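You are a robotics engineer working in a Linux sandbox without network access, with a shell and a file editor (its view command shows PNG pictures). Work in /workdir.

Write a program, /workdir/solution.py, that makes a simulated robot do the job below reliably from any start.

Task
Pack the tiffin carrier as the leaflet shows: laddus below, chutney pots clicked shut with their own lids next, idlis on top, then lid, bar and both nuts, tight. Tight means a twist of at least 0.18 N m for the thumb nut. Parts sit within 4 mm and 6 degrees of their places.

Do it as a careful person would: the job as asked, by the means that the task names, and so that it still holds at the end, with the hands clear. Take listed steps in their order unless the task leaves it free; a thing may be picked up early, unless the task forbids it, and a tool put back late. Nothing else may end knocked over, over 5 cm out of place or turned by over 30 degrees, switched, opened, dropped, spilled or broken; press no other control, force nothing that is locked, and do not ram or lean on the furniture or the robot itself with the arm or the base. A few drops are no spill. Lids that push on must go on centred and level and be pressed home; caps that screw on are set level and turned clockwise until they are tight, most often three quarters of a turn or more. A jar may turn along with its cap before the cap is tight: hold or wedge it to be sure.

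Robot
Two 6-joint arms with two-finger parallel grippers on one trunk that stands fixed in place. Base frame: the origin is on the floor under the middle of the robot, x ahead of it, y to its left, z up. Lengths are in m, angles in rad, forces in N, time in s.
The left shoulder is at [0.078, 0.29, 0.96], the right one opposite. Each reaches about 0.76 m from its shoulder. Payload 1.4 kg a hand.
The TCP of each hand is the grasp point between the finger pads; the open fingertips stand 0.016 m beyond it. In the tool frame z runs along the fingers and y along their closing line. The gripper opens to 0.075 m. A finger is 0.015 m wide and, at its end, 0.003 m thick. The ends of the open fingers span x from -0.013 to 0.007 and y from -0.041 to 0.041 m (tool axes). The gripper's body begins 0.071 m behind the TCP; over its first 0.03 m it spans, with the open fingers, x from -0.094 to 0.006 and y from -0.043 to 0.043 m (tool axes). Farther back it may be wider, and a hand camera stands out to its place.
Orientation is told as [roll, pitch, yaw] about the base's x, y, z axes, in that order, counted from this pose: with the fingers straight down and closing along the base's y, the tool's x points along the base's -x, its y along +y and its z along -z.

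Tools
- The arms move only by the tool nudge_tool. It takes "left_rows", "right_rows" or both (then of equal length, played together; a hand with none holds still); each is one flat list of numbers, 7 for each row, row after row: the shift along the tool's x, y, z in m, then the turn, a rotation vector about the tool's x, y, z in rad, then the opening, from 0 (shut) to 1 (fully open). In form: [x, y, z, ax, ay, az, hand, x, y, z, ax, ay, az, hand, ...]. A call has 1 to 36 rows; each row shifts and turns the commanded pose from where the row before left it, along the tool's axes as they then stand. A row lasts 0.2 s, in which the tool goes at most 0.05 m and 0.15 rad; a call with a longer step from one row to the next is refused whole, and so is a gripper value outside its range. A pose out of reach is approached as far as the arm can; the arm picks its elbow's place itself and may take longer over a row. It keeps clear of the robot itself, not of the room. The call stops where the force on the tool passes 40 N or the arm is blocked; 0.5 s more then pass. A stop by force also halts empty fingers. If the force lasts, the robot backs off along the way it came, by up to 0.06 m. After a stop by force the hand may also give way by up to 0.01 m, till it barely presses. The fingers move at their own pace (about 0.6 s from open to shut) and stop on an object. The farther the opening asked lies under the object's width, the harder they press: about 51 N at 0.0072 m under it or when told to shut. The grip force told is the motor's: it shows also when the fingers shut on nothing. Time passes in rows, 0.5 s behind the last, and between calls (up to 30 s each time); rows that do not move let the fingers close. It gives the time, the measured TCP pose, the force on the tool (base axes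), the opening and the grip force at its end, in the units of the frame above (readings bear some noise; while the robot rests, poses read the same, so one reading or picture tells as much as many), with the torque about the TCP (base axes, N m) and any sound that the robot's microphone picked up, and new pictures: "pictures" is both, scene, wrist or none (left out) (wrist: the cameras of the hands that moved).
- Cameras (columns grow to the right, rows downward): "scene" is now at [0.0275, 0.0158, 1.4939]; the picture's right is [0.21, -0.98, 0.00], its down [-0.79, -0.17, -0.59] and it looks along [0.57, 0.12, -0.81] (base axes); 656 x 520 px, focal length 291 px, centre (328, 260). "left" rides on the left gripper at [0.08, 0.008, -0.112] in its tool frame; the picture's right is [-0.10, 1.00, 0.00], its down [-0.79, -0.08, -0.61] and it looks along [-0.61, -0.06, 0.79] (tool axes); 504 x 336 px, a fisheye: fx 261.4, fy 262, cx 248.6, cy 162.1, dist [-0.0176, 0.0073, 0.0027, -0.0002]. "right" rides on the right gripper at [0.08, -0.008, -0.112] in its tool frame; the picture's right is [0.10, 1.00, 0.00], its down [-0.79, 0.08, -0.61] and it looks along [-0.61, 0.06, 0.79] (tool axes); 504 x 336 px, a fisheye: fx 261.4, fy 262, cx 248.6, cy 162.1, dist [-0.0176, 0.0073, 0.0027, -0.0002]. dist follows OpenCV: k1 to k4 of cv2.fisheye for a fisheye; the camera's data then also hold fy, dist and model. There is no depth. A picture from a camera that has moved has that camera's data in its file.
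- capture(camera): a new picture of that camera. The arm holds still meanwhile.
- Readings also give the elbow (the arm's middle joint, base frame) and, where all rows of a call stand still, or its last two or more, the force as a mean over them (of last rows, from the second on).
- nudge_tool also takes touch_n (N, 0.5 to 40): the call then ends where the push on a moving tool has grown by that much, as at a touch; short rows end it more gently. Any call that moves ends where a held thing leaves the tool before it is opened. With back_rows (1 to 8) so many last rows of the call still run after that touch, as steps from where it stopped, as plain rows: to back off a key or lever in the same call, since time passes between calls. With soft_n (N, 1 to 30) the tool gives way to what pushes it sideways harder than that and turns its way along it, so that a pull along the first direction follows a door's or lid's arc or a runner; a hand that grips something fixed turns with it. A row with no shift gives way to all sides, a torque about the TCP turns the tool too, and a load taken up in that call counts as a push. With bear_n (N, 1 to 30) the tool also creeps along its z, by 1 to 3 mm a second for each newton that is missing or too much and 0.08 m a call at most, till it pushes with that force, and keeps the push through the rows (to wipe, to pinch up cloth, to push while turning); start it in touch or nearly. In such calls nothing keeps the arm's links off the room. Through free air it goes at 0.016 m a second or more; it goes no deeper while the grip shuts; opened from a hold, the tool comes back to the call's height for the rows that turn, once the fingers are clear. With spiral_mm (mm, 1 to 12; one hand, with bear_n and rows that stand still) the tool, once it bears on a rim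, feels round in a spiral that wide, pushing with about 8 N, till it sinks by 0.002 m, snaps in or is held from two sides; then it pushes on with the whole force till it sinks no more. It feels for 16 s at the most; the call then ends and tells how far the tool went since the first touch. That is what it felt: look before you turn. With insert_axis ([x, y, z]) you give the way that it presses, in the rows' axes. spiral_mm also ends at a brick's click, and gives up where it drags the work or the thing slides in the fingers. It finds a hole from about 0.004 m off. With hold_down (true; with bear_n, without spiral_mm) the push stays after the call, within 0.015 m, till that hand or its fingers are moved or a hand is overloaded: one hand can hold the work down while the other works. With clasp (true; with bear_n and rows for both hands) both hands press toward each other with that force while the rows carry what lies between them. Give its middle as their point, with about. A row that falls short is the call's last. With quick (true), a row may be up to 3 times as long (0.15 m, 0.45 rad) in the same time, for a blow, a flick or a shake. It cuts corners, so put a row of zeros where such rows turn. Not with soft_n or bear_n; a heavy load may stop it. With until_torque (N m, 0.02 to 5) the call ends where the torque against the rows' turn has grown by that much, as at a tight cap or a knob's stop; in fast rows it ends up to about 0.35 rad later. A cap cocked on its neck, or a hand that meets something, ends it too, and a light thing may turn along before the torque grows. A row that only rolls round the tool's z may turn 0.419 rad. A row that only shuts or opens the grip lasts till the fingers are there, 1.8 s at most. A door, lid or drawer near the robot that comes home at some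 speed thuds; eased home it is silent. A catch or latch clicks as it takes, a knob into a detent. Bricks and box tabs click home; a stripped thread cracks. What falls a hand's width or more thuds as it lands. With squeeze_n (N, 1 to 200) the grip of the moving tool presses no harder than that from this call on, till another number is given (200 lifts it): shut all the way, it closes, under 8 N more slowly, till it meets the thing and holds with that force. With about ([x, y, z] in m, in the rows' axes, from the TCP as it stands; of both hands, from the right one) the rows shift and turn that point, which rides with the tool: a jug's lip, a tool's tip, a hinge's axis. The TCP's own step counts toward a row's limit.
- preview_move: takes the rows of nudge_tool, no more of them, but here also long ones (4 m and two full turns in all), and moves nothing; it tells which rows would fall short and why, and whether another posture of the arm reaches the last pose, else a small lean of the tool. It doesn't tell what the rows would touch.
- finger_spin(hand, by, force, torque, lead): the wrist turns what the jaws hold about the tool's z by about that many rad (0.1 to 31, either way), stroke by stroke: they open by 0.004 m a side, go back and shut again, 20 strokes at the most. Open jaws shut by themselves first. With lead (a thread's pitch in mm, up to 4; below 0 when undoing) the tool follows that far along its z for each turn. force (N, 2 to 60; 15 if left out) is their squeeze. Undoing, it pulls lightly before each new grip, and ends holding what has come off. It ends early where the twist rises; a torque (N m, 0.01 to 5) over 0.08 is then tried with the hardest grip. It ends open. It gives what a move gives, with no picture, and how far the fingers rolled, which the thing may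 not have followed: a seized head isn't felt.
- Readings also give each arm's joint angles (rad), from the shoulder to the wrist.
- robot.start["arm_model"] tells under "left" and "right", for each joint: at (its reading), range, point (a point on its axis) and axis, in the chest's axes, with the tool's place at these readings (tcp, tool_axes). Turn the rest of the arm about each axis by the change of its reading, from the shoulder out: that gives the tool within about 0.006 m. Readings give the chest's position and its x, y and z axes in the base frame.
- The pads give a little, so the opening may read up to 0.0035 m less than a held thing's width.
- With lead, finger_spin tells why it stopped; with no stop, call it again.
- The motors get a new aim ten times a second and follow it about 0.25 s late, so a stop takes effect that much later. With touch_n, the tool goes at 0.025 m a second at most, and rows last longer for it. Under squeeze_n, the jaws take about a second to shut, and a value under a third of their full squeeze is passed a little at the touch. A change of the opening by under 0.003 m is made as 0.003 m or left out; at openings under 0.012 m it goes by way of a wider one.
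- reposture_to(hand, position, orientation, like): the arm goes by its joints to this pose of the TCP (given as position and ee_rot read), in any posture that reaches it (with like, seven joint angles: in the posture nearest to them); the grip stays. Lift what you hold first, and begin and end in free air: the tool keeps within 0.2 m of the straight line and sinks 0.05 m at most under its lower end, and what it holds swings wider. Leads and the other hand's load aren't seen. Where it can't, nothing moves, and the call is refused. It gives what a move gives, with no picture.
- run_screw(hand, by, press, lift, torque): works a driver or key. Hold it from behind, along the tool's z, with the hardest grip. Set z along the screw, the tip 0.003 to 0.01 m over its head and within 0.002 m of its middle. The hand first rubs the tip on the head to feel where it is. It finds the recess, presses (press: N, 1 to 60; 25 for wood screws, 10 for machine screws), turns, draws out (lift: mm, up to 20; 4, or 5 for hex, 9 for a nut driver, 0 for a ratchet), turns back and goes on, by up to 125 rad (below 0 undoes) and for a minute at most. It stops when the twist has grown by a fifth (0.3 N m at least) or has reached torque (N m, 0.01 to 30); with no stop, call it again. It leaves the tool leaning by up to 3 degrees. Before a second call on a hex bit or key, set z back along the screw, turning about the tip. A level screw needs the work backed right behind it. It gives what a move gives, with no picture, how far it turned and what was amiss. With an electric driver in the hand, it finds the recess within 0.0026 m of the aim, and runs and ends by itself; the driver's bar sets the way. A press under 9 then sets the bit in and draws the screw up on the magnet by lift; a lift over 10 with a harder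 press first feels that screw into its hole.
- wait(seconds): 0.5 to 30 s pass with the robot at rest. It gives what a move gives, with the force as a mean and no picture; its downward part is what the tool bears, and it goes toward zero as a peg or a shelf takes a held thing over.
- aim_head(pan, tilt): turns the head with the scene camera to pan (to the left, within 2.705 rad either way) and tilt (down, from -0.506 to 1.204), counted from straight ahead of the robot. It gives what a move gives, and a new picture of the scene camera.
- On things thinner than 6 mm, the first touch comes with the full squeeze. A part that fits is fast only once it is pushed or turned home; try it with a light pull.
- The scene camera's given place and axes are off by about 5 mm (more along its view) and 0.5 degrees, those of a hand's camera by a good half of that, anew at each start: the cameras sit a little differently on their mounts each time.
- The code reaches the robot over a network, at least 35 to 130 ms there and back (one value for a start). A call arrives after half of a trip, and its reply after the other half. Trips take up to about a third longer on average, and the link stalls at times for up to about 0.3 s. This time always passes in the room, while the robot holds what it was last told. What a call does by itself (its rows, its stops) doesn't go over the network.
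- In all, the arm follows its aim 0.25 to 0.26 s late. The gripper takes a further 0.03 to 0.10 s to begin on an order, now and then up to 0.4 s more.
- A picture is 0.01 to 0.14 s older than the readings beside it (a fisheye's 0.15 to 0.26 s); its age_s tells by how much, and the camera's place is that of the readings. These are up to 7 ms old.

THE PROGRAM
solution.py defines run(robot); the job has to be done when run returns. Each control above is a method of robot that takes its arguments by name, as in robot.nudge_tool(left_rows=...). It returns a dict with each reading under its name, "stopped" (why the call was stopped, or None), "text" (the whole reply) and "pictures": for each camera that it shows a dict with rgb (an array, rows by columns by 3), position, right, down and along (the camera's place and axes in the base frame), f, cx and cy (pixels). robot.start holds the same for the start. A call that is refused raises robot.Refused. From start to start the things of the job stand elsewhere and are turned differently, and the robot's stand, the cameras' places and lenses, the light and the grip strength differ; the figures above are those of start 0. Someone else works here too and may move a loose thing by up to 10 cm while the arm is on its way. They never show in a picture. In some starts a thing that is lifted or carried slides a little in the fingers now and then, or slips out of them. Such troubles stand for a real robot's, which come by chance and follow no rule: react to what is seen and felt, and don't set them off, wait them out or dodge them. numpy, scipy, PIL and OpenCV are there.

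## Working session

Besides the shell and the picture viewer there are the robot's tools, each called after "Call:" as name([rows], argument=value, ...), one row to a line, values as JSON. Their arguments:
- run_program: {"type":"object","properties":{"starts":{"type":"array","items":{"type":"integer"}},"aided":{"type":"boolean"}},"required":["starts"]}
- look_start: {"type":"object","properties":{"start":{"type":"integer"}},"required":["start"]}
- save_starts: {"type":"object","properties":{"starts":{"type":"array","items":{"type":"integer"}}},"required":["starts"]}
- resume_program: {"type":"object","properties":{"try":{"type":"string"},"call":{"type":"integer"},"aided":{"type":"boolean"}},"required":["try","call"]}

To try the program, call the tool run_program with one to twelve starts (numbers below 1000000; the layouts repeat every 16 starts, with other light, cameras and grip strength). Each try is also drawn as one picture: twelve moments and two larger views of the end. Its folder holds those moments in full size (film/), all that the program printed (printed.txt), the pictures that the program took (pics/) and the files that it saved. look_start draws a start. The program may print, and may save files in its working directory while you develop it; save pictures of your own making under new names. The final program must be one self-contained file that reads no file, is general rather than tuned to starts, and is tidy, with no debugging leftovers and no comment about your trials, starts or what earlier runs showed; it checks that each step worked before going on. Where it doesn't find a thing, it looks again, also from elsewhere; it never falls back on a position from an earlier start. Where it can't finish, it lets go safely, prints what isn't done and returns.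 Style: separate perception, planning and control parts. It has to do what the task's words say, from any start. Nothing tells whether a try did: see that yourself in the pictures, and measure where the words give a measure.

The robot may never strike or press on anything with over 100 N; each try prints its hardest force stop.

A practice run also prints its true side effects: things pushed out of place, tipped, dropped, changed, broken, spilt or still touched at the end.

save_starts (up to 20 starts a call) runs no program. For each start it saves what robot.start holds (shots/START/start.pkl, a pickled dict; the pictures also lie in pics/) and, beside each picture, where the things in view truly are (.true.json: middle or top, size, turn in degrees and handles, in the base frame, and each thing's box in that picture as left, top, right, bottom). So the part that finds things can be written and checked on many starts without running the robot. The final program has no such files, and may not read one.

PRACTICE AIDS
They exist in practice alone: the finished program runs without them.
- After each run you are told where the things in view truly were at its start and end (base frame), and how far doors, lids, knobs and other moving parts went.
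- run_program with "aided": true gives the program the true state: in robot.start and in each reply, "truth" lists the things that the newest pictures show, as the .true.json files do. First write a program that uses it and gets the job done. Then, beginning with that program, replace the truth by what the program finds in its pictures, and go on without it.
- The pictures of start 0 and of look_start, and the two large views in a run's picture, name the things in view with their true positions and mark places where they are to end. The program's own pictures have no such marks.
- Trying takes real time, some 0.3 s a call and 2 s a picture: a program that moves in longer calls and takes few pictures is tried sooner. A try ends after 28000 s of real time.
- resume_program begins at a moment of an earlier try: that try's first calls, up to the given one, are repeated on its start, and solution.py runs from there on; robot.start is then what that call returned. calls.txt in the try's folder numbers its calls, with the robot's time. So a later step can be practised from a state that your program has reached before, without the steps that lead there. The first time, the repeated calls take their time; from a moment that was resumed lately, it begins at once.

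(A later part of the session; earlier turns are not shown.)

```bash
cd /workdir && ls src dev && cmp solution.py dev/sol_v2.py && wc -l src/*.py && cat src/e_world.py
```

```text
dev:
__pycache__
a.png
allcode.py
base0.py
base1.py
base2.py
c2.pkl
cal1.py
cal2.py
cal3.py
cam0.py
col.py
coll.py
coll2.py
coll3.py
coll4.py
dims.py
dips.py
ears.py
ears2.py
edge0.py
entry.py
ev.py
ex1.py
ex2.py
ex3.py
fake.py
feas.py
fhold.py
fing.py
food.py
food2.py
food3.py
food4.py
foodstat.py
framemove.py
frames.py
handview.py
harness.py
idli.py
jolt.py
jolts.py
kin0.py
laddus.py
lay.py
layers.py
lib.py
lidtilt.py
mont.py
moved.py
nutep.py
nutoff.py
nutplay.py
nutplay2.py
nutturn.py
nutvar.py
nutview.py
nz.py
old_allcode.py
opengap.py
ov.py
oz.py
pair0.py
pair1.py
pair2.py
phase.py
pnp1.py
potrel.py
push0.py
q.py
q2.py
rect.py
release.py
replay.py
rings.py
rock.py
rollcalls.py
rz.py
seq.py
sheet.py
short.py
slides.py
sol_v1.py
sol_v2.py
src_before_food
stackview.py
stiff.py
strokes.py
sub.py
synth.py
t1.py
t2.py
t3.py
t4.py
trial.py
turns.py
twists.py
tz.py
unused.py
v.png
v1.png
wedge.py
zoom.py

src:
a_geometry.py
b_arm.py
c_parts.py
d_picture.py
e_world.py
f_plan.py
g_control.py
h_job.py
i_steps.py
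j_pack.py
   170 src/a_geometry.py
   221 src/b_arm.py
   332 src/c_parts.py
   250 src/d_picture.py
   427 src/e_world.py
   362 src/f_plan.py
   380 src/g_control.py
   110 src/h_job.py
   291 src/i_steps.py
   294 src/j_pack.py
  2837 total
# =====================================================================================
# Perception 2: the world. One Kalman filter holds the errors of both arms, of the scene
# camera and of every thing's pose, so each picture calibrates the robot as well.
# =====================================================================================

HANDS = ("left", "right")
CELL = 0.002
GOOD_SHARE, CLEAR_SHARE = 0.5, 0.7      # of a part's edges that lie where they should
SLIDE = np.array([0.0006, 0.0001, 0.0006, 0.008, 0.015, 0.008])     # of a thing in the fingers, between two looks


def other_hand(hand):
    return HANDS[1 - HANDS.index(hand)]


def on_level(shift, yaw):
    """Spread of a pose that may change only by sliding on a level top."""
    return np.array([shift, shift, 0.0, 0.0, 0.0, yaw])


def all_round(shift, angle):
    return np.array([shift] * 3 + [angle] * 3)


def first_spread(part):
    spread = on_level(0.004, 0.08 if part.period else 0.0)
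    spread[2] = LADDU_CUP if isinstance(part, Laddu) else 0.0
    return spread


def is_over(T, thing):
    return np.hypot(*(T - thing.pose)[:2, 3]) < thing.part.radius


def placed_cans(cans, T):
    cans = np.array(cans, float).reshape(-1, 6)
    feet = apply(T, cans[:, [0, 1, 4]])
    return np.c_[feet[:, :2], cans[:, 2:4], feet[:, 2], feet[:, 2] + cans[:, 5] - cans[:, 4]]


class Thing:
    def __init__(self, part, T, slot):
        self.part = part
        self.pose = T           # in the holder's tool frame while it is held, else in the base frame
        self.slot = slot
        self.holder = None
        self.packed = False     # moves along with the frame
        self.done = False       # is where the leaflet wants it
        self.covered = False    # no longer worth looking for
        self.home = T           # where it last stood loose
        self.placings = 0       # how often it has been put into the carrier
        self.lost = False
        self.sight = "unseen"   # in the last picture: "seen", "missed" or "unseen"
        self.share = 0.0
        self.credit = 0         # times seen, less times missed

    def __repr__(self):
        return self.part.name

    @property
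    def opening(self):
        """Of the fingers on their way to it."""
        return self.part.width + (self.part.release + 0.002 if self.packed else self.part.spare)


class World:
    def __init__(self, start):
        self.arms = {hand: ArmModel(start, hand) for hand in HANDS}
        self.slots = {"left": slice(0, 36), "right": slice(36, 72), "scene": slice(72, 78)}
        self.doubt = np.diag(np.r_[ArmModel.SPREAD, ArmModel.SPREAD, 0.005, 0.005, 0.008, [0.01] * 3] ** 2)
        self.scene_error = np.zeros(6)
        self.last_q = {hand: arm.q for hand, arm in self.arms.items()}
        self.gains = {camera: (np.ones(3), 0) for camera in self.slots}
        self.things = []

    # ---- state ----

    def add(self, part, T, spread):
        n = len(self.doubt)
        self.things.append(Thing(part, T, slice(n, n + 6)))
        self.doubt = np.pad(self.doubt, (0, 6))
        self.doubt[n:, n:] = np.diag(spread ** 2)
        return self.things[-1]

    def remove(self, thing):
        self.things.remove(thing)
        self.doubt[thing.slot] = 0
        self.doubt[:, thing.slot] = 0

    def state(self):
        return (self.doubt.copy(), self.scene_error, [arm.errors.copy() for arm in self.arms.values()],
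                [thing.pose for thing in self.things])

    def restore(self, state):
        """Forgets what was learnt since that state."""
        self.doubt, self.scene_error = state[0].copy(), state[1]
        for arm, errors in zip(self.arms.values(), state[2]):
            arm.errors = errors.copy()
        for thing, T in zip(self.things, state[3]):
            thing.pose = T

    def all(self, kind):
        return [thing for thing in self.things if isinstance(thing.part, kind)]

    def where(self, thing):
        return self.arms[thing.holder].tool() @ thing.pose if thing.holder else thing.pose

    def camera(self, picture):
        if picture.camera == "scene":
            return picture.stated @ small_move(self.scene_error)
        return self.arms[picture.camera].camera()

    def cans(self, without=()):
        """Bulk of the things, in the base frame."""
        things = [thing for thing in self.things if not (thing in without or thing.lost)]
        return np.vstack([np.zeros((0, 6))] + [placed_cans(thing.part.cans(), self.where(thing)) for thing in things])

    def ground(self, point):
        """Height of the tray or table under a point."""
        for tray in self.all(Tray):
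            x, y, _ = np.abs(apply(inverse(tray.pose), point))
            if x < TRAY_HALF_X and y < TRAY_HALF_Y:
                return TABLE_Z + TRAY_FLOOR
        return TABLE_Z

    def deck(self, part):
        """The carrier's uppermost tin or lid, if this part could have fallen onto it, and the height of its floor."""
        decks = [(thing, thing.pose[2, 3] + thing.part.floor) for thing in self.things
                 if thing.done and thing.part.floor and not part.period]
        return max(decks, key=lambda deck: deck[1], default=(None, None))

    def hand_motion(self, hand):
        J = np.zeros((6, len(self.doubt)))
        if hand:
            J[:, self.slots[hand]] = self.arms[hand].sensitivity()
        return J

    def camera_motion(self, picture):
        J = self.hand_motion(picture.camera if picture.camera in HANDS else None)
        last = self.slots[picture.camera].stop
        J[:, last - 6:last] = adjoint(self.camera(picture))
        return J

    def relative_motion(self, thing, motion):
        """How a thing moves (in its own frame) with the state, against something that has this motion."""
        J = adjoint(inverse(self.where(thing))) @ (self.hand_motion(thing.holder) - motion)
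        J[:, thing.slot] += np.eye(6)
        return J

    def correct(self, x):
        for hand, arm in self.arms.items():
            arm.errors = arm.errors + x[self.slots[hand]]
        self.scene_error = self.scene_error + x[self.slots["scene"]]
        for thing in self.things:
            thing.pose = thing.pose @ small_move(x[thing.slot])

    def loosen(self, things, spread, about_pose=None):
        """These things may have moved together by so much, in the axes of a pose (else of the first)."""
        about_pose = self.where(things[0]) if about_pose is None else about_pose
        G = np.zeros((len(self.doubt), 6))
        for thing in things:
            G[thing.slot] = adjoint(inverse(self.where(thing)) @ about_pose) * spread
        self.doubt += G @ G.T

    def group(self, thing):
        return [thing] + [other for other in self.things if thing.packed and other.packed and other is not thing]

    def hand_over(self, thing, holder):
        """Lets a thing ride with a hand, or with the table if the holder is None."""
        T, J = self.where(thing), self.relative_motion(thing, self.hand_motion(holder))
        self.doubt[thing.slot] = J @ self.doubt
        self.doubt[:, thing.slot] = self.doubt @ J.T
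        thing.holder = holder
        thing.pose = inverse(self.arms[holder].tool()) @ T if holder else T

    def put(self, thing, T, spread, on=None):
        """Sets a thing's pose (base frame) afresh; if it rests on another, it shares that one's doubt."""
        thing.pose, thing.holder, thing.lost = T, None, False
        thing.packed, thing.done = bool(on) or isinstance(thing.part, Frame), False
        J = np.zeros((6, len(self.doubt)))
        if on:
            J[:, on.slot] = adjoint(inverse(T) @ on.pose)
        self.doubt[thing.slot] = J @ self.doubt
        self.doubt[:, thing.slot] = self.doubt @ J.T
        self.doubt[thing.slot, thing.slot] += np.diag(spread ** 2)

    def set_down(self, thing):
        """A thing has come to stand level, about under where it left the hand."""
        T, (deck, level) = self.where(thing), self.deck(thing.part)
        if not (deck and is_over(T, deck)):
            deck, level = None, self.ground(T[:3, 3])
        self.put(thing, flat_pose(*T[:2, 3], level, yaw_of(T)), first_spread(thing.part), deck)

    def let_drift(self):
        """What the arm models do not explain changes as the arms move."""
        for hand, arm in self.arms.items():
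            keep = 0.98 * np.exp(-np.linalg.norm((arm.q - self.last_q[hand]) * [3, 3, 3, 2, 2, 1]))
            index = np.arange(len(self.doubt))[self.slots[hand]][ArmModel.DRIFT]
            arm.errors[ArmModel.DRIFT] *= keep
            self.doubt[index] *= keep
            self.doubt[:, index] *= keep
            self.doubt[index, index] += (1 - keep ** 2) * ArmModel.DRIFT_SPREAD ** 2
            self.last_q[hand] = arm.q

    # ---- pictures ----

    def develop(self, camera, shot):
        """Makes a picture of a shot: colours balanced, the robot masked out."""
        (old, weight), (new, count) = self.gains[camera], colour_gains(shot)
        if count:
            self.gains[camera] = (old * weight + new * count) / (weight + count), weight + count
        picture = Picture(camera, shot, self.gains[camera][0])
        self.let_drift()
        to_camera = inverse(self.camera(picture))
        for hand, arm in self.arms.items():
            if hand == camera:
                picture.cover(carried(to_camera @ arm.tool(), hand_spheres(arm.opening)[:-len(CAMERA_BOOM)]), 4)
            else:
                picture.cover(carried(to_camera, arm.spheres()), 5)
        return picture

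    def shown(self, picture, part, T, without):
        """Which points of a part's outline are in plain view at this pose."""
        camera = self.camera(picture)
        eye = apply(inverse(T), camera[:3, 3])
        points = joined(part.outline(eye))[0]
        seen = apply(inverse(camera) @ T, points)
        shown = (seen[:, 2] > 0.02) & (np.linalg.norm(seen, axis=1) < (1.5 if picture.camera == "scene" else 0.55))
        if (shown & picture.is_free(picture.pixel(seen))).sum() < 8:
            return np.zeros(len(points), bool)
        if part.period:
            shown &= ~hidden(points, eye, np.array(part.cans()), -0.0007)
        return shown & ~hidden(apply(T, points) + 0.0015 * EZ, camera[:3, 3], self.cans(without), 0.001)

    def observe(self, picture, tries=1):
        """Fits every known thing in the picture, the surest first, and learns from each."""
        for thing in sorted(self.things, key=lambda t: (t.holder != picture.camera, -t.part.radius)):
            thing.sight = "unseen"
            if not (thing.covered or thing.lost):
                self.track(picture, thing, tries)

    def track(self, picture, thing, tries=1):
        shown = self.shown(picture, thing.part, self.where(thing), [thing])
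        if not shown.any():
            return
        J = self.relative_motion(thing, self.camera_motion(picture))
        doubt = J @ self.doubt @ J.T + np.diag(on_level(0.001, 0.015 if thing.part.period else 0.0) ** 2)
        guess = inverse(self.camera(picture)) @ self.where(thing)
        if isinstance(thing.part, Tray) and np.trace(doubt[:3, :3]) > 0.005 ** 2:
            guess, doubt = rough_tray_pose(picture, guess, doubt)
        best, dice = None, np.random.default_rng(0)
        for attempt in range(tries):
            off = dice.multivariate_normal(np.zeros(6), doubt, check_valid="ignore") * (attempt > 0)
            sighting = Sighting(picture, thing.part, guess @ small_move(off), doubt, shown)
            if best is None or sighting.support > best.support:
                best = sighting
            if best.share > 0.8:
                break
        thing.share, thing.sight = best.share, "unseen"
        if best.expected < max(FEWEST_POINTS, 0.2 * len(shown)):
            return
        if best.share >= GOOD_SHARE:
            thing.sight = "seen"
            thing.credit += 1
            self.fuse(picture, thing, best)
        elif best.share < 0.35:
            thing.sight = "missed"
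            thing.credit -= 1

    def regain(self, picture, thing, spread, about_pose=None, sinking=False):
        """Looks for a thing in a wider range round where it should be; if sinking, it can only be lower down."""
        before, sight, share, place = self.state(), thing.sight, thing.share, self.where(thing)
        self.loosen([thing], spread, about_pose)
        self.track(picture, thing, 10)
        x, y, z = (self.where(thing) - place)[:3, 3]
        if thing.sight != "seen" or thing.share < 0.55 + 0.45 * share or sinking and -z < max(np.hypot(x, y), 0.002):
            self.restore(before)
            thing.sight, thing.share = sight, share

    def fuse(self, picture, thing, sighting):
        def linearised():
            miss = move_of(inverse(self.where(thing)) @ self.camera(picture) @ sighting.pose)
            H = sighting.rows @ self.relative_motion(thing, self.camera_motion(picture))
            return sighting.rows @ miss + sighting.rest, H, H @ self.doubt @ H.T + np.eye(len(H))

        miss, H, S = linearised()
        if miss @ np.linalg.solve(S, miss) > 30:
            if thing.holder and sighting.share < CLEAR_SHARE:
                return
            if thing.holder:
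                self.loosen([thing], 4 * SLIDE, self.arms[thing.holder].tool())
            elif thing.packed:
                self.loosen(self.group(thing), on_level(0.002, 0.02))
                self.loosen([thing], all_round(0.0005, 0.005) * (not isinstance(thing.part, Frame)))
            elif not isinstance(thing.part, Tray):
                self.loosen([thing], on_level(0.003, 0.03 if thing.part.period else 0.0))
            miss, H, S = linearised()
        noise = max(1.0, miss @ np.linalg.solve(S, miss) / 12)
        x = np.zeros(len(self.doubt))
        for _ in range(2):
            miss, H, S = linearised()
            gain = np.linalg.solve(S + (noise ** 2 - 1) * np.eye(len(H)), H @ self.doubt).T
            step = gain @ (miss + H @ x) - x
            self.correct(step)
            x += step
        self.doubt -= gain @ H @ self.doubt
        self.doubt = (self.doubt + self.doubt.T) / 2

    # ---- finding things afresh ----

    def top_view(self, picture, colour, centre, half):
        """Cells on a level through the centre: their places, which have the colour, which are in view."""
        ticks = np.arange(-half, half, CELL)
        places = (grid(ticks, ticks, [0.0]) + centre).reshape(len(ticks), len(ticks), 3)
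        seen = apply(inverse(self.camera(picture)), places)
        at = picture.pixel(seen)
        free = picture.is_free(at) & (seen[..., 2] > 0.02)
        return places, np.float32(free & picture.has_colour(at, colour)), np.float32(free)

    def find_trays(self, picture):
        """Poses of the trays that show in the picture."""
        places, purple, _ = self.top_view(picture, "purple", np.array([0.55, 0.0, TABLE_Z + TRAY_RIM]), 0.85)
        purple = cv2.morphologyEx(np.uint8(purple), cv2.MORPH_OPEN, np.ones((3, 3), np.uint8))
        labels, count = ndimage.label(ndimage.binary_closing(purple, iterations=3))
        poses = []
        for label in range(1, count + 1):
            points = np.float32(places[labels == label][:, :2])
            if len(points) * CELL ** 2 > 0.025:
                (x, y), size, angle = cv2.minAreaRect(points)
                if 0.27 < min(size) and max(size) < 0.38:
                    poses.append(flat_pose(x, y, TABLE_Z, wrap(np.radians(angle), np.pi / 2)))
        return poses

    def patches(self, picture, part, centre, half):
        """Places and turns at which a patch of the part's colour has about its shape, the best first."""
        places, coloured, free = self.top_view(picture, part.colour, centre + EZ * part.face, half + 0.09)
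        cans = np.array(part.cans(), float)
        size = int((np.abs(cans[:, 0]) + cans[:, 3]).max() / CELL) + 6
        cells = grid(*[np.arange(-size, size + 1) * CELL] * 2, [0.0])
        yaws = np.arange(0, part.period, np.pi / 18) if part.period else [0.0]
        scores = []
        for yaw in yaws:
            local = cells @ turn(EZ * yaw)
            outside = (np.linalg.norm(local[:, None, :2] - cans[:, :2], axis=2) - cans[:, 3]).min(1)
            score = 0.0
            for sign, kernel in ((1, (outside < 0) & (outside > -0.025)), (-1, (outside > 0.003) & (outside < 0.011))):
                kernel = np.float32(kernel.reshape(2 * size + 1, -1)) / kernel.sum()
                score += sign * cv2.filter2D(coloured, -1, kernel) / np.maximum(cv2.filter2D(free, -1, kernel), 0.6)
            scores.append(score)
        best = np.max(scores, 0)
        near = np.abs(places - centre)[..., :2].max(-1) < half
        peaks = np.argwhere(near & (best > 0.22) & (best >= ndimage.maximum_filter(best, 11)))
        peaks = sorted(map(tuple, peaks), key=lambda cell: -best[cell])[:10]
        return [(places[cell], yaws[np.argmax([score[cell] for score in scores])]) for cell in peaks]

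    def is_vacant(self, part, T):
        return not any(self.overlaps(part, T, other.part, other.pose) for other in self.things
                       if not (other.lost or other.holder))

    def find(self, picture, part, centre, half, level=None):
        """Poses at which a part that is not yet known shows near a place, the clearest first."""
        level_at = self.ground if level is None else lambda point: level
        found = []
        for place, yaw in self.patches(picture, part, np.r_[centre[:2], level_at(centre)], half):
            T = flat_pose(*place[:2], level_at(place), yaw)
            if not self.is_vacant(part, T):
                continue
            camera, shown = self.camera(picture), self.shown(picture, part, T, [])
            if shown.sum() < 0.4 * len(shown):
                continue
            doubt = np.diag(np.array([0.004, 0.004, 0.001, 0.004, 0.004, 0.1 if part.period else 0.0]) ** 2)
            sighting = Sighting(picture, part, inverse(camera) @ T, doubt, shown, lenient=False)
            if sighting.share > 0.6 and sighting.expected > 0.4 * len(shown) and sighting.marks >= FEWEST_POINTS:
                T = camera @ sighting.pose
                found.append((sighting.support, flat_pose(*T[:2, 3], level_at(place), yaw_of(T))))
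        return [T for _, T in sorted(found, key=lambda pair: -pair[0])]

    def refind(self, picture, thing, half=0.13, centre=None):
        """Looks for a thing that may have been moved; the carrier moves as a whole."""
        carrying, old = thing.packed and thing.part.period, thing.pose
        group = self.group(thing) if carrying else [thing]
        for member in group:
            member.lost = True
        found = self.find(picture, thing.part, old[:3, 3] if centre is None else centre, half,
                          old[2, 3] if carrying else None)
        deck, level = (None, None) if found else self.deck(thing.part)
        if deck:
            found = self.find(picture, thing.part, deck.pose[:3, 3], deck.part.radius, level)
            found = [T for T in found if is_over(T, deck)]
        for member in group:
            member.lost = False
        if found:
            new = min(found[0] @ thing.part.turns(), key=lambda T: gap(T, old)[1])
            if carrying:
                for member in group:
                    member.pose = new @ inverse(old) @ member.pose
                self.loosen(group, first_spread(thing.part))
            else:
                self.put(thing, new, first_spread(thing.part), deck)
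            self.track(picture, thing)
        return bool(found)

    @staticmethod
    def overlaps(part, T, other, other_T):
        if isinstance(other, Tray) or not -other.height + 0.005 < other_T[2, 3] - T[2, 3] < part.height - 0.005:
            return False
        return any(np.linalg.norm((apply(other_T, [x, y, 0]) - T[:3, 3])[:2]) < 0.8 * (r + part.radius)
                   for x, y, _, r, _, _ in other.cans() if not (other.height > part.height + 0.01 and r > 0.05
                                                                and T[2, 3] > other_T[2, 3] + 0.001))

    def seat_evidence(self, picture, tin):
        """Positive where a tin shows the two seats of the pots, negative where it shows dividers."""
        T = inverse(self.camera(picture)) @ self.where(tin)
        eye = inverse(T)[:3, 3]
        seats = [ring(np.array([s * SEAT_X, 0, SEAT_H]), SEAT_R, "steel", 40) for s in (1, -1)]
        walls = [line(-0.05 * a + EZ * DIVIDER_H, 0.05 * a + EZ * DIVIDER_H, b, "steel", 40)
                 for a, b in ((EX, EY), (EY, EX))]
        means = []
        for points, _, out, _ in (joined(seats), joined(walls)):
            strength, free = picture.line_strength(apply(T, points), out @ T[:3, :3].T)
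            free &= ~hidden(points, eye, np.array(tin.part.cans()), 0.001)
            if free.sum() < 20:
                return 0.0
            means.append(np.median(strength[free]))
        return float(means[0] - means[1])
```

```bash
cd /workdir && cat src/i_steps.py
```

```text
# =====================================================================================
# Handling: picking things up, fitting them, and making good what goes wrong.
# =====================================================================================

COARSE = Tolerance(0.003, 0.01, 0.05, 0.06)
ROUGH = Tolerance(0.002, 0.005, 0.03, 0.04)
FAIR = Tolerance(0.0009, 0.0012, 0.025, 0.02)
LOOSE = Tolerance(0.001, 0.0012, 0.04, 0.1)
CLOSE = Tolerance(0.0007, 0.0015, 0.025, 0.008)
CENTRED = Tolerance(0.0005, 0.0015, 0.025, 0.1)


class Handler(Surveyor):
    def __init__(self, robot):
        super().__init__(robot)
        self.busy = self.hands["right"]     # the hand that is at work
        self.goal = None                    # of what it carries

    def use(self, name):
        """The hand for the next step; the other one makes way."""
        if self.busy.name != name:
            self.park(self.busy)
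            self.world.loosen(self.world.group(self.frame), on_level(0.002, 0.01))
        self.busy = self.hands[name]
        return self.busy

    def both_hands(self):
        return self.busy, self.hands[other_hand(self.busy.name)]

    def park_both(self):
        for hand in self.both_hands():
            self.park(hand)

    # ---- keeping track ----

    def look(self, hand, tries=1):
        """Takes a picture; what is not where it should be is looked for near there."""
        world, load = self.world, hand.held
        if load and load.part.period:
            world.loosen([load], SLIDE, hand.at)
        picture = hand.look(tries)
        if load and load.share < CLEAR_SHARE and not load.covered:
            world.regain(picture, load, 5 * SLIDE, hand.at, sinking=load.part.hole is None)
        for thing in world.things:
            loose = not (thing.packed or thing.holder or isinstance(thing.part, Tray))
            if loose and thing.sight == "missed" and gap(hand.at, thing.pose)[0] < 0.25:
                world.refind(picture, thing)
        return picture

    def locate(self, hand, thing):
        """Looks round for a thing, first from where it would show best if it had stayed put."""
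        views = self.planner.poses_facing(hand.name, thing.pose[:3, 3], (0.17, 0.27), hand.opening)
        view = self.planner.clearest(hand.name, views[:30], [thing], hand.opening)
        if view is not None:
            hand.go(view)
            self.look(hand, 3)
            if thing.sight == "seen":
                return
        places = [(thing.pose[:3, 3], 4)] + [(other.pose[:3, 3], 3) for other in (self.trays[hand.name], self.frame)]
        for place, count in places:
            for picture in self.tour(hand, place + 0.02 * EZ, (0.22, 0.36), count):
                if thing.sight == "seen" or self.world.refind(picture, thing, 0.2, place):
                    return
        raise Missing(thing)

    def confirm(self, hand, thing, place):
        """Makes sure that a thing still stands at this place."""
        self.look(hand)
        distance, angle = gap(place, thing.pose)
        if thing.sight == "missed":
            raise Missing(thing)
        if distance > 0.008 or thing.part.period and angle > 0.12:
            raise Setback(f"the {thing} has been moved")

    def carrier(self):
        return [thing for thing in self.world.things if thing.packed and not thing.covered]

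    def hover(self, hand, place, seen=False):
        """Goes to a pose over the carrier, which place() works out, and makes sure that the carrier is there."""
        hand.go(place(), 0.02 if hand.held else 0.028)
        self.look(hand, 2)
        wide = [thing for thing in self.carrier() if thing.part.radius > 0.05]
        if not (seen or any(thing.sight == "seen" for thing in wide)):
            self.locate(hand, max(wide, key=lambda thing: thing.pose[2, 3]))
            hand.go(place(), 0.02)
            self.look(hand, 2)
        hand.way_out = hand.at[2, 3]

    # ---- picking up and putting down ----

    def pick(self, hand, thing, hold, lift):
        place = thing.pose
        hand.come_out()
        hand.opening = min(hand.opening, thing.opening)
        hand.go(shifted(place @ hold, EZ * (lift if thing.packed and not thing.part.period else HOVER)))
        hand.set_grip(thing.opening, hand.squeeze)
        self.confirm(hand, thing, place)
        hand.way_out = hand.at[2, 3]
        hand.settle(shifted(thing.pose @ hold, EZ * (hand.at - thing.pose @ hold)[2, 3]), COARSE, tries=2)
        hand.straight(shifted(thing.pose @ hold, EZ * 0.001))
        hand.settle(thing.pose @ hold, FAIR, tries=6)
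        self.confirm(hand, thing, place)
        if thing.packed:
            hand.way_out = hand.at[2, 3] + lift
        hand.shut_on(thing, hold)
        hand.come_out()
        self.look(hand, 2)

    def fetch(self, hand, things, goals):
        """Picks up one of these things, unless the hand has one; gives it and its goal."""
        if not hand.held:
            self.pick(hand, *self.planner.best_hold(hand.name, things, goals)[1:], goals[0].lift)
        self.goal = self.planner.best_goal(hand.name, hand.held, goals)
        return hand.held, self.goal

    def peek(self, hand, T):
        """Looks past a wide load at the carrier from beside a pose, till a view changes little; tells if it showed."""
        shifts = [r * heading(a) + z * EZ for r, z in ((0.05, 0.005), (0.08, 0.01)) for a in np.arange(12) * np.pi / 6]
        views, seen = np.array([shifted(T, by) for by in shifts]), False
        for _ in range(3):
            view, before = self.planner.clearest(hand.name, views, self.carrier(), hand.width), self.frame.pose
            if view is None:
                break
            hand.go(view, 0.02)
            self.world.loosen(self.world.group(self.frame), on_level(0.001, 0.01))
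            self.look(hand, 3)
            seen |= any(thing.sight == "seen" for thing in self.carrier())
            distance, angle = gap(before, self.frame.pose)
            if distance < 0.0025 and angle < 0.012:
                break
            views = views[np.linalg.norm(views[:, :3, 3] - view[:3, 3], axis=1) > 0.045]
        return seen

    def approach(self, hand, goal):
        """Carries a thing to above its goal."""
        def place():
            return hand.bringing(goal.above(goal.lift))

        self.hover(hand, place, hand.held.part.radius > 0.05 and self.peek(hand, place()))
        hand.settle(place(), ROUGH, hand.held.pose[:3, 3], 4)

    def height(self, thing, goal, points=np.zeros((1, 3))):
        """How high the highest of these points of a thing stands over its place at the goal."""
        return (apply(inverse(goal.pose) @ self.world.where(thing), points) - points)[..., 2].max()

    def dip_through(self, hand, goal, height, before, beyond, tolerance, point):
        """Takes exact aim with a held thing from a little farther up, and dips it through a height over its goal."""
        def start():
            return hand.before_dip(hand.bringing(goal.above(height)), before, point)

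        tolerance = tolerance.along(-hand.swing(point) / hand.swing(point)[2])
        hand.straight(start())
        for _ in range(3):
            self.look(hand, 3)
            if tolerance.allows(hand.at, start(), point):
                break
            hand.settle(start(), tolerance, point)
        if hand.held.sight == "missed":
            raise Setback(f"the {hand.held} has shifted in the fingers")
        hand.dip((apply(hand.at, point) - apply(hand.bringing(goal.above(height)), point))[2] + beyond, point)

    def enter(self, hand, goal, mouth, holes):
        """Brings the holes of a held part over the rods' tips, which it meets this high over its goal."""
        thing, part, misses = hand.held, hand.held.part, []
        point, tolerance = apply(thing.pose, holes.mean(0)), CLOSE if part.period else CENTRED
        view = unit((inverse(goal.pose) @ hand.at)[:3, 0] * [1, 1, 0])
        for _ in range(4 if part.period else 10):
            aim = goal.moved(pose(p=next_try(misses, part.catch, view)))
            self.world.loosen([self.frame], on_level(0.0004, 0.004) * isinstance(part, Nut))
            self.dip_through(hand, aim, mouth, part.sight, 0.0085, tolerance, point)
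            self.look(hand)
            if 0.0025 < mouth - self.height(thing, goal, holes) < 0.006:
                hand.dip(0.004, point)
                self.look(hand)
            if mouth - self.height(thing, goal, holes) > 0.0055:
                return
            misses.append(apply(inverse(goal.pose) @ self.world.where(thing), holes.mean(0)))
            hand.dip(-0.008 - part.sight, point)
        self.world.loosen(self.world.group(self.frame), on_level(0.002, 0.03))
        raise Setback(f"the {thing} does not go onto the rods")

    def lower(self, hand, goal, tolerance, overshoot):
        """Takes a held thing straight down to its goal. In a tin, its mirror images would mislead the eye."""
        thing = hand.held
        hand.straight(hand.bringing(goal.above(0.007)), free=False)
        thing.covered = not thing.part.period
        self.look(hand)
        thing.covered = False
        hand.settle(hand.bringing(goal.above(0.006)), tolerance, thing.pose[:3, 3], 8)
        hand.straight(hand.bringing(goal.above(-overshoot)), 0.004, free=False)

    def leave(self, hand, goal, spread, drop=0.004):
        """Lets go of a thing that is no higher than this over its goal, and looks where it has come to rest."""
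        thing = hand.held
        if self.height(thing, goal) > drop:
            raise Setback(f"the {thing} does not go all the way down")
        hand.let_go()
        thing.placings += 1
        self.world.put(thing, goal.pose, spread, goal.base)
        self.world.loosen(self.world.group(self.frame), on_level(0.0005, 0.004))
        if thing.part.hemmed:
            hand.draw_out()
        hand.come_out()
        picture = self.look(hand, 2)
        if thing.sight != "seen":
            self.world.regain(picture, thing, 2.5 * spread)
        if thing.sight != "seen":
            self.locate(hand, thing)

    @staticmethod
    def sits_at(thing, goal):
        off, part = move_of(inverse(goal.pose) @ thing.pose), thing.part
        play = part.plays[np.clip(thing.placings, 1, len(part.plays)) - 1]
        return (thing.sight == "seen" and np.hypot(*off[:2]) < play and abs(off[2]) < 0.75 * part.plays[-1]
                and np.linalg.norm(off[3:6 if part.period else 5]) < 0.08)

    def approve(self, thing, goal):
        """Counts a thing as packed for good, if it is seen to sit at its goal."""
        if not self.sits_at(thing, goal):
            raise Setback(f"the {thing} does not sit right")
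        thing.done = True

    def set_down(self, hand, goal):
        """Sets what the hand holds on the table or a tray."""
        thing = hand.held
        hand.go(hand.bringing(goal.above(goal.lift)), 0.016)
        self.look(hand, 2)
        hand.way_out = hand.at[2, 3] + 0.02
        self.lower(hand, goal, ROUGH, 0.002)
        hand.let_go()
        self.world.set_down(thing)
        hand.come_out()
        self.locate(hand, thing)

    def put_back(self, hand):
        self.goal = None
        self.set_down(hand, self.planner.best_goal(hand.name, hand.held, [Goal(None, hand.held.home, HOVER)]))

    # ---- setbacks ----

    def recover(self, setback, let_go):
        """Gets the hands into the open, finds again what has gone missing, and puts a load back if told to."""
        hand, goal, missing = self.busy, self.goal, getattr(setback, "thing", None)
        if hand.has_lost_load():
            missing = hand.held
            if goal and goal.base and np.hypot(*(self.world.where(missing) - goal.pose)[:2, 3]) < 0.015:
                self.world.put(missing, goal.pose, np.array([0.003, 0.003, 0.003, 0.03, 0.03, 0.0]), goal.base)
            else:
                self.world.set_down(missing)
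        for each in self.both_hands():
            each.come_out()
        if missing and not missing.holder:
            self.locate(hand, missing)
        elif hand.held and let_go:
            self.put_back(hand)

    def persist(self, step, *arguments, tries=7):
        """Does a step, and tries it again after setbacks; every other time with a fresh hold."""
        setback = None
        for attempt in range(tries):
            try:
                if setback:
                    self.recover(setback, attempt % 2 == 0)
                return step(*arguments)
            except Setback as latest:
                print(latest)
                setback = latest
        raise setback

    def withdraw(self):
        """Puts back what a hand still holds, or else opens it low over where that came from, and parks both hands."""
        def clear():
            self.recover(None, True)
            self.park_both()

        def give_up():
            hand = self.busy
            if hand.held:
                hand.go(hand.bringing(shifted(hand.held.home, 0.003 * EZ)), 0.012)
                hand.let_go()
            for hand in self.hands.values():
                hand.set_grip(MAX_OPENING if hand.way_out is None else hand.width + 0.012)
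                hand.rise(0.05)

        for attempt in (clear, clear, clear, give_up):
            try:
                return attempt()
            except Exception as trouble:
                print(f"the hands are not clear: {trouble}")
```

```bash
cd /workdir && cat /tmp/ph.py 2>/dev/null; ls tries 2>/dev/null | tail -30; ls; grep -n "cannot reach that far" -n src/*.py
```

```text
exec(open('/workdir/dev/lib.py').read())
S=snaps('036_start48',{517,520,566}); ims=[]
for n,(cam,shot,w) in S.items():
    pic=w.develop(cam,shot); w.observe(pic); bar=w.all(Bar)[0]; print(n,bar.sight,bar.share)
    if n==517:
        ims.append(overlay(w,pic,1.5,[bar])); print('shown',w.shown(pic,bar.part,bar.pose,[bar]).sum())
        print(w.refind(pic,bar),bar.share,bar.pose[:3,3])
    ims.append(overlay(w,pic,1.5,[bar]))
ims.append(cv2.resize(cv2.rotate(cv2.imread(sorted(glob.glob('/workdir/runs/037_start64/pics/*_right.png'))[-1]),cv2.ROTATE_180),None,fx=1.5,fy=1.5))
tile(ims[:4],2)
build.sh
dev
pics
runs
shots
solution.py
src
start0
src/f_plan.py:167:            raise Setback(f"the {hand} hand cannot reach that far")
src/g_control.py:185:                raise Setback(f"the {self.name} hand cannot reach that far")
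```

```bash
cd /workdir && cat src/j_pack.py
```

```text
# =====================================================================================
# The steps of the leaflet.
# =====================================================================================

IDLE_TURN, BACK_TURN = 0.16, 2.0
NUT_OPENING = Nut.width + Nut.release
GRIPPING = Tolerance(0.0012, 0.002, 0.04, 0.15)


class Packer(Handler):
    def __init__(self, robot):
        super().__init__(robot)
        self.stack = []         # what has been threaded on the rods
        self.nuts = {}          # by the side of their rod
        self.tight = set()      # the hands whose nut has been felt to be tight

    def to_do(self, kind, colour=None):
        """The things of a kind that are yet to be packed; one that lies amiss in the carrier comes first."""
        things = [thing for thing in self.world.all(kind) if not thing.done and colour in (None, thing.part.colour)]
        return [thing for thing in things if thing.packed] or things

    def sort_tins(self):
        self.planner.unknown_top = TABLE_Z
        tins = sorted(self.world.all(Tin), key=lambda tin: -self.seat_votes.get(tin, 0.0))
        for tin in tins:
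            tin.part = PotTin() if tin is tins[0] else DividedTin()

    def table_edge(self, y):
        """How far ahead the table begins."""
        world, picture = self.world, self.overview()
        first_tray = min(tray.pose[0, 3] for tray in self.trays.values()) - TRAY_HALF_X
        places, wood, free = world.top_view(picture, "wood", np.array([first_tray - 0.04, y, TABLE_Z]), 0.09)
        wooden = wood.sum(1) > 0.8 * free.sum(1) + 10
        return places[wooden.argmax(), 0, 0] + 0.01 if wooden.any() else first_tray

    def work_spot(self):
        """Where both arms reach over the frame."""
        y = max(apply(self.trays["right"].pose, [-0.13, TRAY_HALF_Y, 0])[1] + 0.085, -0.06)
        spot = np.array([max(self.table_edge(y) + 0.07, 0.27), y, TABLE_Z])
        return flat_pose(*spot, bearing(spot - self.world.arms["right"].kin.shoulder) - np.pi / 2)

    def place_frame(self):
        frame, goal = self.frame, Goal(None, self.work_spot(), 0.03)
        for _ in range(4):
            distance, angle = min((gap(frame.pose @ T, goal.pose) for T in frame.part.turns()), key=lambda g: g[1])
            if distance < 0.015 and angle < 0.15 and not frame.holder:
                return
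            name = frame.holder or max(HANDS, key=lambda name: self.planner.best_hold(name, [frame], [goal])[0])
            hand = self.use(name)
            self.set_down(hand, self.fetch(hand, [frame], [goal])[1])
        raise Setback("the frame does not stay where it is put")

    def thread(self, name, kind):
        """Puts a tin, the lid or the bar on the rods, down onto what is there."""
        hand, things = self.use(name), self.to_do(kind)
        part = things[0].part
        z = PLATE_H + TIN_STEP * min(len(self.stack), 3) + (LID_EAR_Z if kind is Bar else 0.0)
        mouth, holes = ROD_TOP - part.hole - z, grid([-ROD_X, ROD_X], [0], [part.hole])
        thing, goal = self.fetch(hand, things, [Goal(self.frame, pose(p=EZ * z), mouth + 0.014)])
        self.approach(hand, goal)
        self.enter(hand, goal, mouth, holes)
        self.lower(hand, goal, FAIR, 0.003)
        for covered in self.carrier():
            covered.covered = not covered.part.period
        self.leave(hand, goal, np.array([0.001, 0.001, 0.0015, 0.015, 0.015, 0.012]))
        self.approve(thing, goal)
        self.stack.append(thing)

    def add_food(self, kind):
        """Puts a laddu or an idli into the free quarter of the top tin that is hardest to reach."""
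        hand, tin, things = self.use("right"), self.stack[-1], self.to_do(kind)
        part = things[0].part
        taken = [apply(inverse(tin.pose), thing.pose[:3, 3]) for thing in self.world.all(kind) if thing.done]
        places = [place for place in FOOD_RING * heading((np.arange(4) + 0.5) * np.pi / 2)
                  if not any((np.sign(place[:2]) == np.sign(other[:2])).all() for other in taken)]
        rests = [Goal(tin, pose(p=place + EZ * TIN_FLOOR), 0.0) for place in places]
        if things[0].packed and any(self.sits_at(things[0], rest) for rest in rests):
            things[0].done = True
            return
        quarters = [[Goal(tin, pose(p=place + EZ * (TIN_FLOOR + drop)), TIN_H + 0.004, 0.5 * drop)
                     for drop in part.drops] for place in places]
        goals = min(quarters, key=lambda g: self.planner.goal_ease(hand.name, part, g[1], part.holds(), things).max())
        thing, goal = self.fetch(hand, things, goals)
        self.approach(hand, goal)
        self.lower(hand, goal, LOOSE, 0.0)
        hand.settle(hand.bringing(goal.pose), LOOSE, thing.pose[:3, 3], 8)
        if np.hypot(*(self.world.where(thing) - goal.pose)[:2, 3]) > 0.0025:
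            raise Setback(f"the {thing} does not get to its place")
        drop = goal.offset[2, 3] - TIN_FLOOR
        rest = goal.moved(pose(p=-EZ * drop))
        self.leave(hand, rest, np.array([0.002, 0.002, 0.001, 0.0, 0.0, 0.0]), drop + 0.003)
        self.approve(thing, rest)

    def add_pot(self, colour):
        hand, tin = self.use("right"), self.stack[-1]
        side = np.sign(tin.pose[1, 0]) * (1 if colour == "green" else -1)
        goals = [Goal(tin, pose(p=[side * SEAT_X, 0, TIN_FLOOR]), TIN_H + 0.008)]
        pot, goal = self.fetch(hand, self.to_do(Pot, colour), goals)
        self.approach(hand, goal)
        self.lower(hand, goal, FAIR, 0.002)
        self.leave(hand, goal, np.array([0.001, 0.001, 0.001, 0.01, 0.01, 0.0]), 0.0025)
        self.approve(pot, goal)

    def close_pot(self, colour):
        """Sets a pot's own lid on it, and presses it till it clicks."""
        hand, (cap,) = self.use("right"), self.to_do(Cap, colour)
        pot = next(pot for pot in self.world.all(Pot) if pot.part.colour == colour)
        if not (hand.clicked and cap.packed):
            hand.clicked = False
            self.set_cap(hand, cap, pot)
            self.click(hand, cap, pot)
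        if not hand.clicked:
            raise Setback(f"the {cap} did not click")
        cap.done = True

    def set_cap(self, hand, cap, pot):
        _, goal = self.fetch(hand, [cap], [Goal(pot, pose(p=EZ * (POT_H - CAP_SKIRT)), 0.045)])
        if pot.covered:
            pot.covered = False
            self.world.loosen([pot], on_level(0.0015, 0.0))
        self.approach(hand, goal)
        self.dip_through(hand, goal, CAP_SKIRT, 0.003, 0.0025, CENTRED, cap.pose[:3, 3])
        pot.covered = True
        self.leave(hand, goal, np.array([0.001, 0.001, 0.002, 0.03, 0.03, 0.0]), CAP_SKIRT + 0.003)

    def click(self, hand, cap, pot):
        """Presses on the middle of a pot's lid with the shut fingers, harder each time."""
        if lean_of(cap.pose) > 0.12:
            raise Setback(f"the {cap} lies askew")
        push = inverse(cap.pose) @ self.planner.best_push(hand.name, apply(cap.pose, EZ * CAP_H), [pot, cap])
        hand.opening = 0.0
        self.hover(hand, lambda: shifted(cap.pose @ push, 0.025 * EZ))
        hand.straight(shifted(cap.pose @ push, 0.004 * EZ))
        hand.settle(shifted(cap.pose @ push, 0.003 * EZ), LOOSE, FINGERTIP[0], 5)
        hand.straight(shifted(cap.pose @ push, -0.002 * EZ), 0.004, free=False)
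        for force in (12, 20, 26, 32, 36):
            if not hand.clicked:
                hand.press(force, FINGERTIP[0])
        hand.come_out()
        self.world.loosen([cap], np.array([0.0005, 0.0005, 0.002, 0.02, 0.02, 0.0]))
        self.look(hand, 2)

    # ---- the nuts ----

    def add_nut(self, side):
        """Sets a nut on a rod, where it slides down to the thread."""
        hand, self.frame.part = self.use("right"), StackedFrame()
        rod = Goal(self.frame, pose(p=[side * ROD_X, 0, ROD_TOP - NUT_SLIDE]), NUT_SLIDE + 0.017)
        nut, goal = self.fetch(hand, self.to_do(Nut), [rod])
        self.approach(hand, goal)
        self.planner.rod_views.append(-hand.at[:3, 0])
        self.enter(hand, goal, NUT_SLIDE, np.zeros((1, 3)))
        self.nuts[side] = nut
        hand.let_go()
        self.world.put(nut, goal.pose, np.array([0.001, 0.001, 0.001, 0.01, 0.01, 0.0]), self.frame)
        nut.done = True

    def nut_gap(self, nut):
        """How far a nut has yet to go down its rod."""
        return nut.pose[2, 3] - (self.frame.pose[2, 3] + ROD_TOP - NUT_SLIDE - NUT_TRAVEL)

    def reach_round(self, hand, nut, hold):
        """Brings the open fingers round a nut; gives the point of the hand that lies on its axis."""
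        point = inverse(hold)[:3, 3]
        hand.relax()
        hand.set_grip(NUT_OPENING, hand.squeeze)
        if np.linalg.norm(apply(hand.at, point) - nut.pose[:3, 3]) < 0.012:
            hand.spin(hand_coordinates(nut.pose @ hold)[5] - hand_coordinates(hand.at)[5], point)
            hand.relax()
        else:
            self.world.loosen(self.world.group(self.frame), on_level(0.002, 0.01))
            self.hover(hand, lambda: shifted(nut.pose @ hold, EZ * HOVER))
        hand.way_out = (nut.pose @ hold)[2, 3] + HOVER
        distance, angle = gap(hand.at, nut.pose @ hold)
        if distance > 0.003 or angle > 0.07:
            hand.straight(nut.pose @ hold)
        self.world.loosen(self.world.group(self.frame), on_level(0.001, 0.01))
        self.look(hand)
        hand.settle(nut.pose @ hold, GRIPPING, point, 3)
        return point

    def pinch_nut(self, hand, nut, squeeze):
        hand.set_grip(0.0, squeeze)
        if not hand.grips(nut.part):
            raise Missing(nut)

    def run_down(self, side, spare, last=False):
        """Turns a nut, stroke by stroke, till it bears on the bar or is only a spare distance short of it."""
        if side not in self.nuts or not self.nuts[side].done:
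            self.add_nut(side)
        nut, stops, turned = self.nuts[side], 0, 0.0
        hand = self.use(self.planner.turning_hand(nut))
        while self.nut_gap(nut) > spare:
            if turned > 10 * 2 * np.pi:
                raise Setback("the nut does not go down its rod")
            hold, angle = self.planner.stroke(hand.name, nut, NUT_OPENING, np.pi)
            point = self.reach_round(hand, nut, hold)
            self.pinch_nut(hand, nut, LIGHT_SQUEEZE)
            turned += max(angle, 1.5)
            try:
                hand.spin(-angle, point, 3.0, until_torque=SNUG_TWIST)
            except Stopped:
                stops += 1
                if self.nut_gap(nut) < 0.0015 * stops:
                    return None if last else self.ease_off(hand, nut)
            else:
                nut.pose, stops = shifted(nut.pose, -EZ * PITCH * angle / (2 * np.pi)), 0
            self.world.loosen([nut], np.array([0, 0, 0.0002, 0, 0, 0]))

    def ease_off(self, hand, nut):
        """Turns a nut back a little: while it alone bears on the bar, the stack leans and the laddus roll."""
        hold, angle = self.planner.stroke(hand.name, nut, NUT_OPENING, BACK_TURN)
        point = self.reach_round(hand, nut, flat_pose(0, 0, 0, -angle) @ hold)
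        self.pinch_nut(hand, nut, LIGHT_SQUEEZE)
        hand.spin(angle, point, 3.0)

    def stand_by(self, hand, nut, other_nut):
        """Gets a hand ready to hold the carrier by a nut, out of the way of the hand that is to turn the other."""
        self.busy = hand
        hand.come_out()
        self.reach_round(hand, nut, self.planner.steadying_hold(hand.name, nut, NUT_OPENING, other_nut.pose[:3, 3]))

    def tighten(self, name):
        """One hand turns the nut on its side till the twist, beyond that of the empty hand, is well over
        what is asked. The other hand holds the other nut, so that the carrier does not turn along."""
        nuts = dict(zip(HANDS, sorted(self.nuts.values(), key=lambda nut: -nut.pose[1, 3])))
        hand, helper = self.hands[name], self.hands[other_hand(name)]
        nut, anchor = nuts[name], nuts[helper.name]
        self.stand_by(helper, anchor, nut)
        self.busy = hand
        hand.come_out()
        for stroke in range(8):
            hold, angle = self.planner.stroke(name, nut, NUT_OPENING, 1.4)
            point = self.reach_round(hand, nut, hold)
            idle = np.mean([twist for _, twist in hand.wind(point, IDLE_TURN)][2:])
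            hand.relax()
            self.pinch_nut(helper, anchor, FULL_SQUEEZE)
            self.pinch_nut(hand, nut, FULL_SQUEEZE)
            twists = [0.0, 0.0]
            for turned, twist in hand.wind(point, angle - IDLE_TURN, idle, anchor.pose[:3, 3]):
                twists.append(twist)
                if stroke or turned > 0.35:
                    self.tight.discard(helper.name)
                if np.median(twists[-3:]) > TIGHT_TWIST:
                    self.tight.add(name)
                    break
            for each in (hand, helper):
                each.relax()
                each.set_grip(NUT_OPENING)
            if name in self.tight:
                return
        raise Setback("the nut does not get tight")

    def tighten_nuts(self):
        """Tightens the nuts in turn: one that has gone far may have eased the other."""
        self.park_both()
        for name in ("right", "left") * 4:
            if name not in self.tight:
                self.tighten(name)
        if len(self.tight) < 2:
            raise Setback("the nuts do not stay tight")

    def steps(self):
        """What is to be done, in the order of the leaflet: a name, a method and its arguments."""
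        colours = ("green", "red")
        return ([("finding the trays and the frame", self.find_layout)]
                + [(f"finding the parts on the {side}", self.survey, side) for side in ("right", "left")]
                + [("telling the tins apart", self.sort_tins), ("setting the frame ready", self.place_frame),
                   ("the bottom tin", self.thread, "left", DividedTin)]
                + [(f"laddu {count}", self.add_food, Laddu) for count in range(1, 5)]
                + [("the pot tin", self.thread, "left", PotTin)]
                + [(f"the {colour} pot", self.add_pot, colour) for colour in colours]
                + [(f"the {colour} pot's lid", self.close_pot, colour) for colour in colours]
                + [("the top tin", self.thread, "left", DividedTin)]
                + [(f"idli {count}", self.add_food, Idli) for count in range(1, 5)]
                + [("the lid", self.thread, "left", Lid), ("the bar", self.thread, "right", Bar)]
                + [("the first nut", self.run_down, 1, 0.002), ("the second nut", self.run_down, -1, -0.002)]
                + [("running the first nut down", self.run_down, 1, -0.002, True)]
                + [("tightening the nuts", self.tighten_nuts)])


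def run(robot):
    packer = Packer(robot)
    steps = packer.steps()
    try:
        while steps:
            packer.persist(*steps[0][1:])
            steps.pop(0)
        print("the tiffin carrier is packed")
    except Exception as trouble:
        print(f"{trouble}; not done: " + ", ".join(name for name, *_ in steps))
    packer.withdraw()
```

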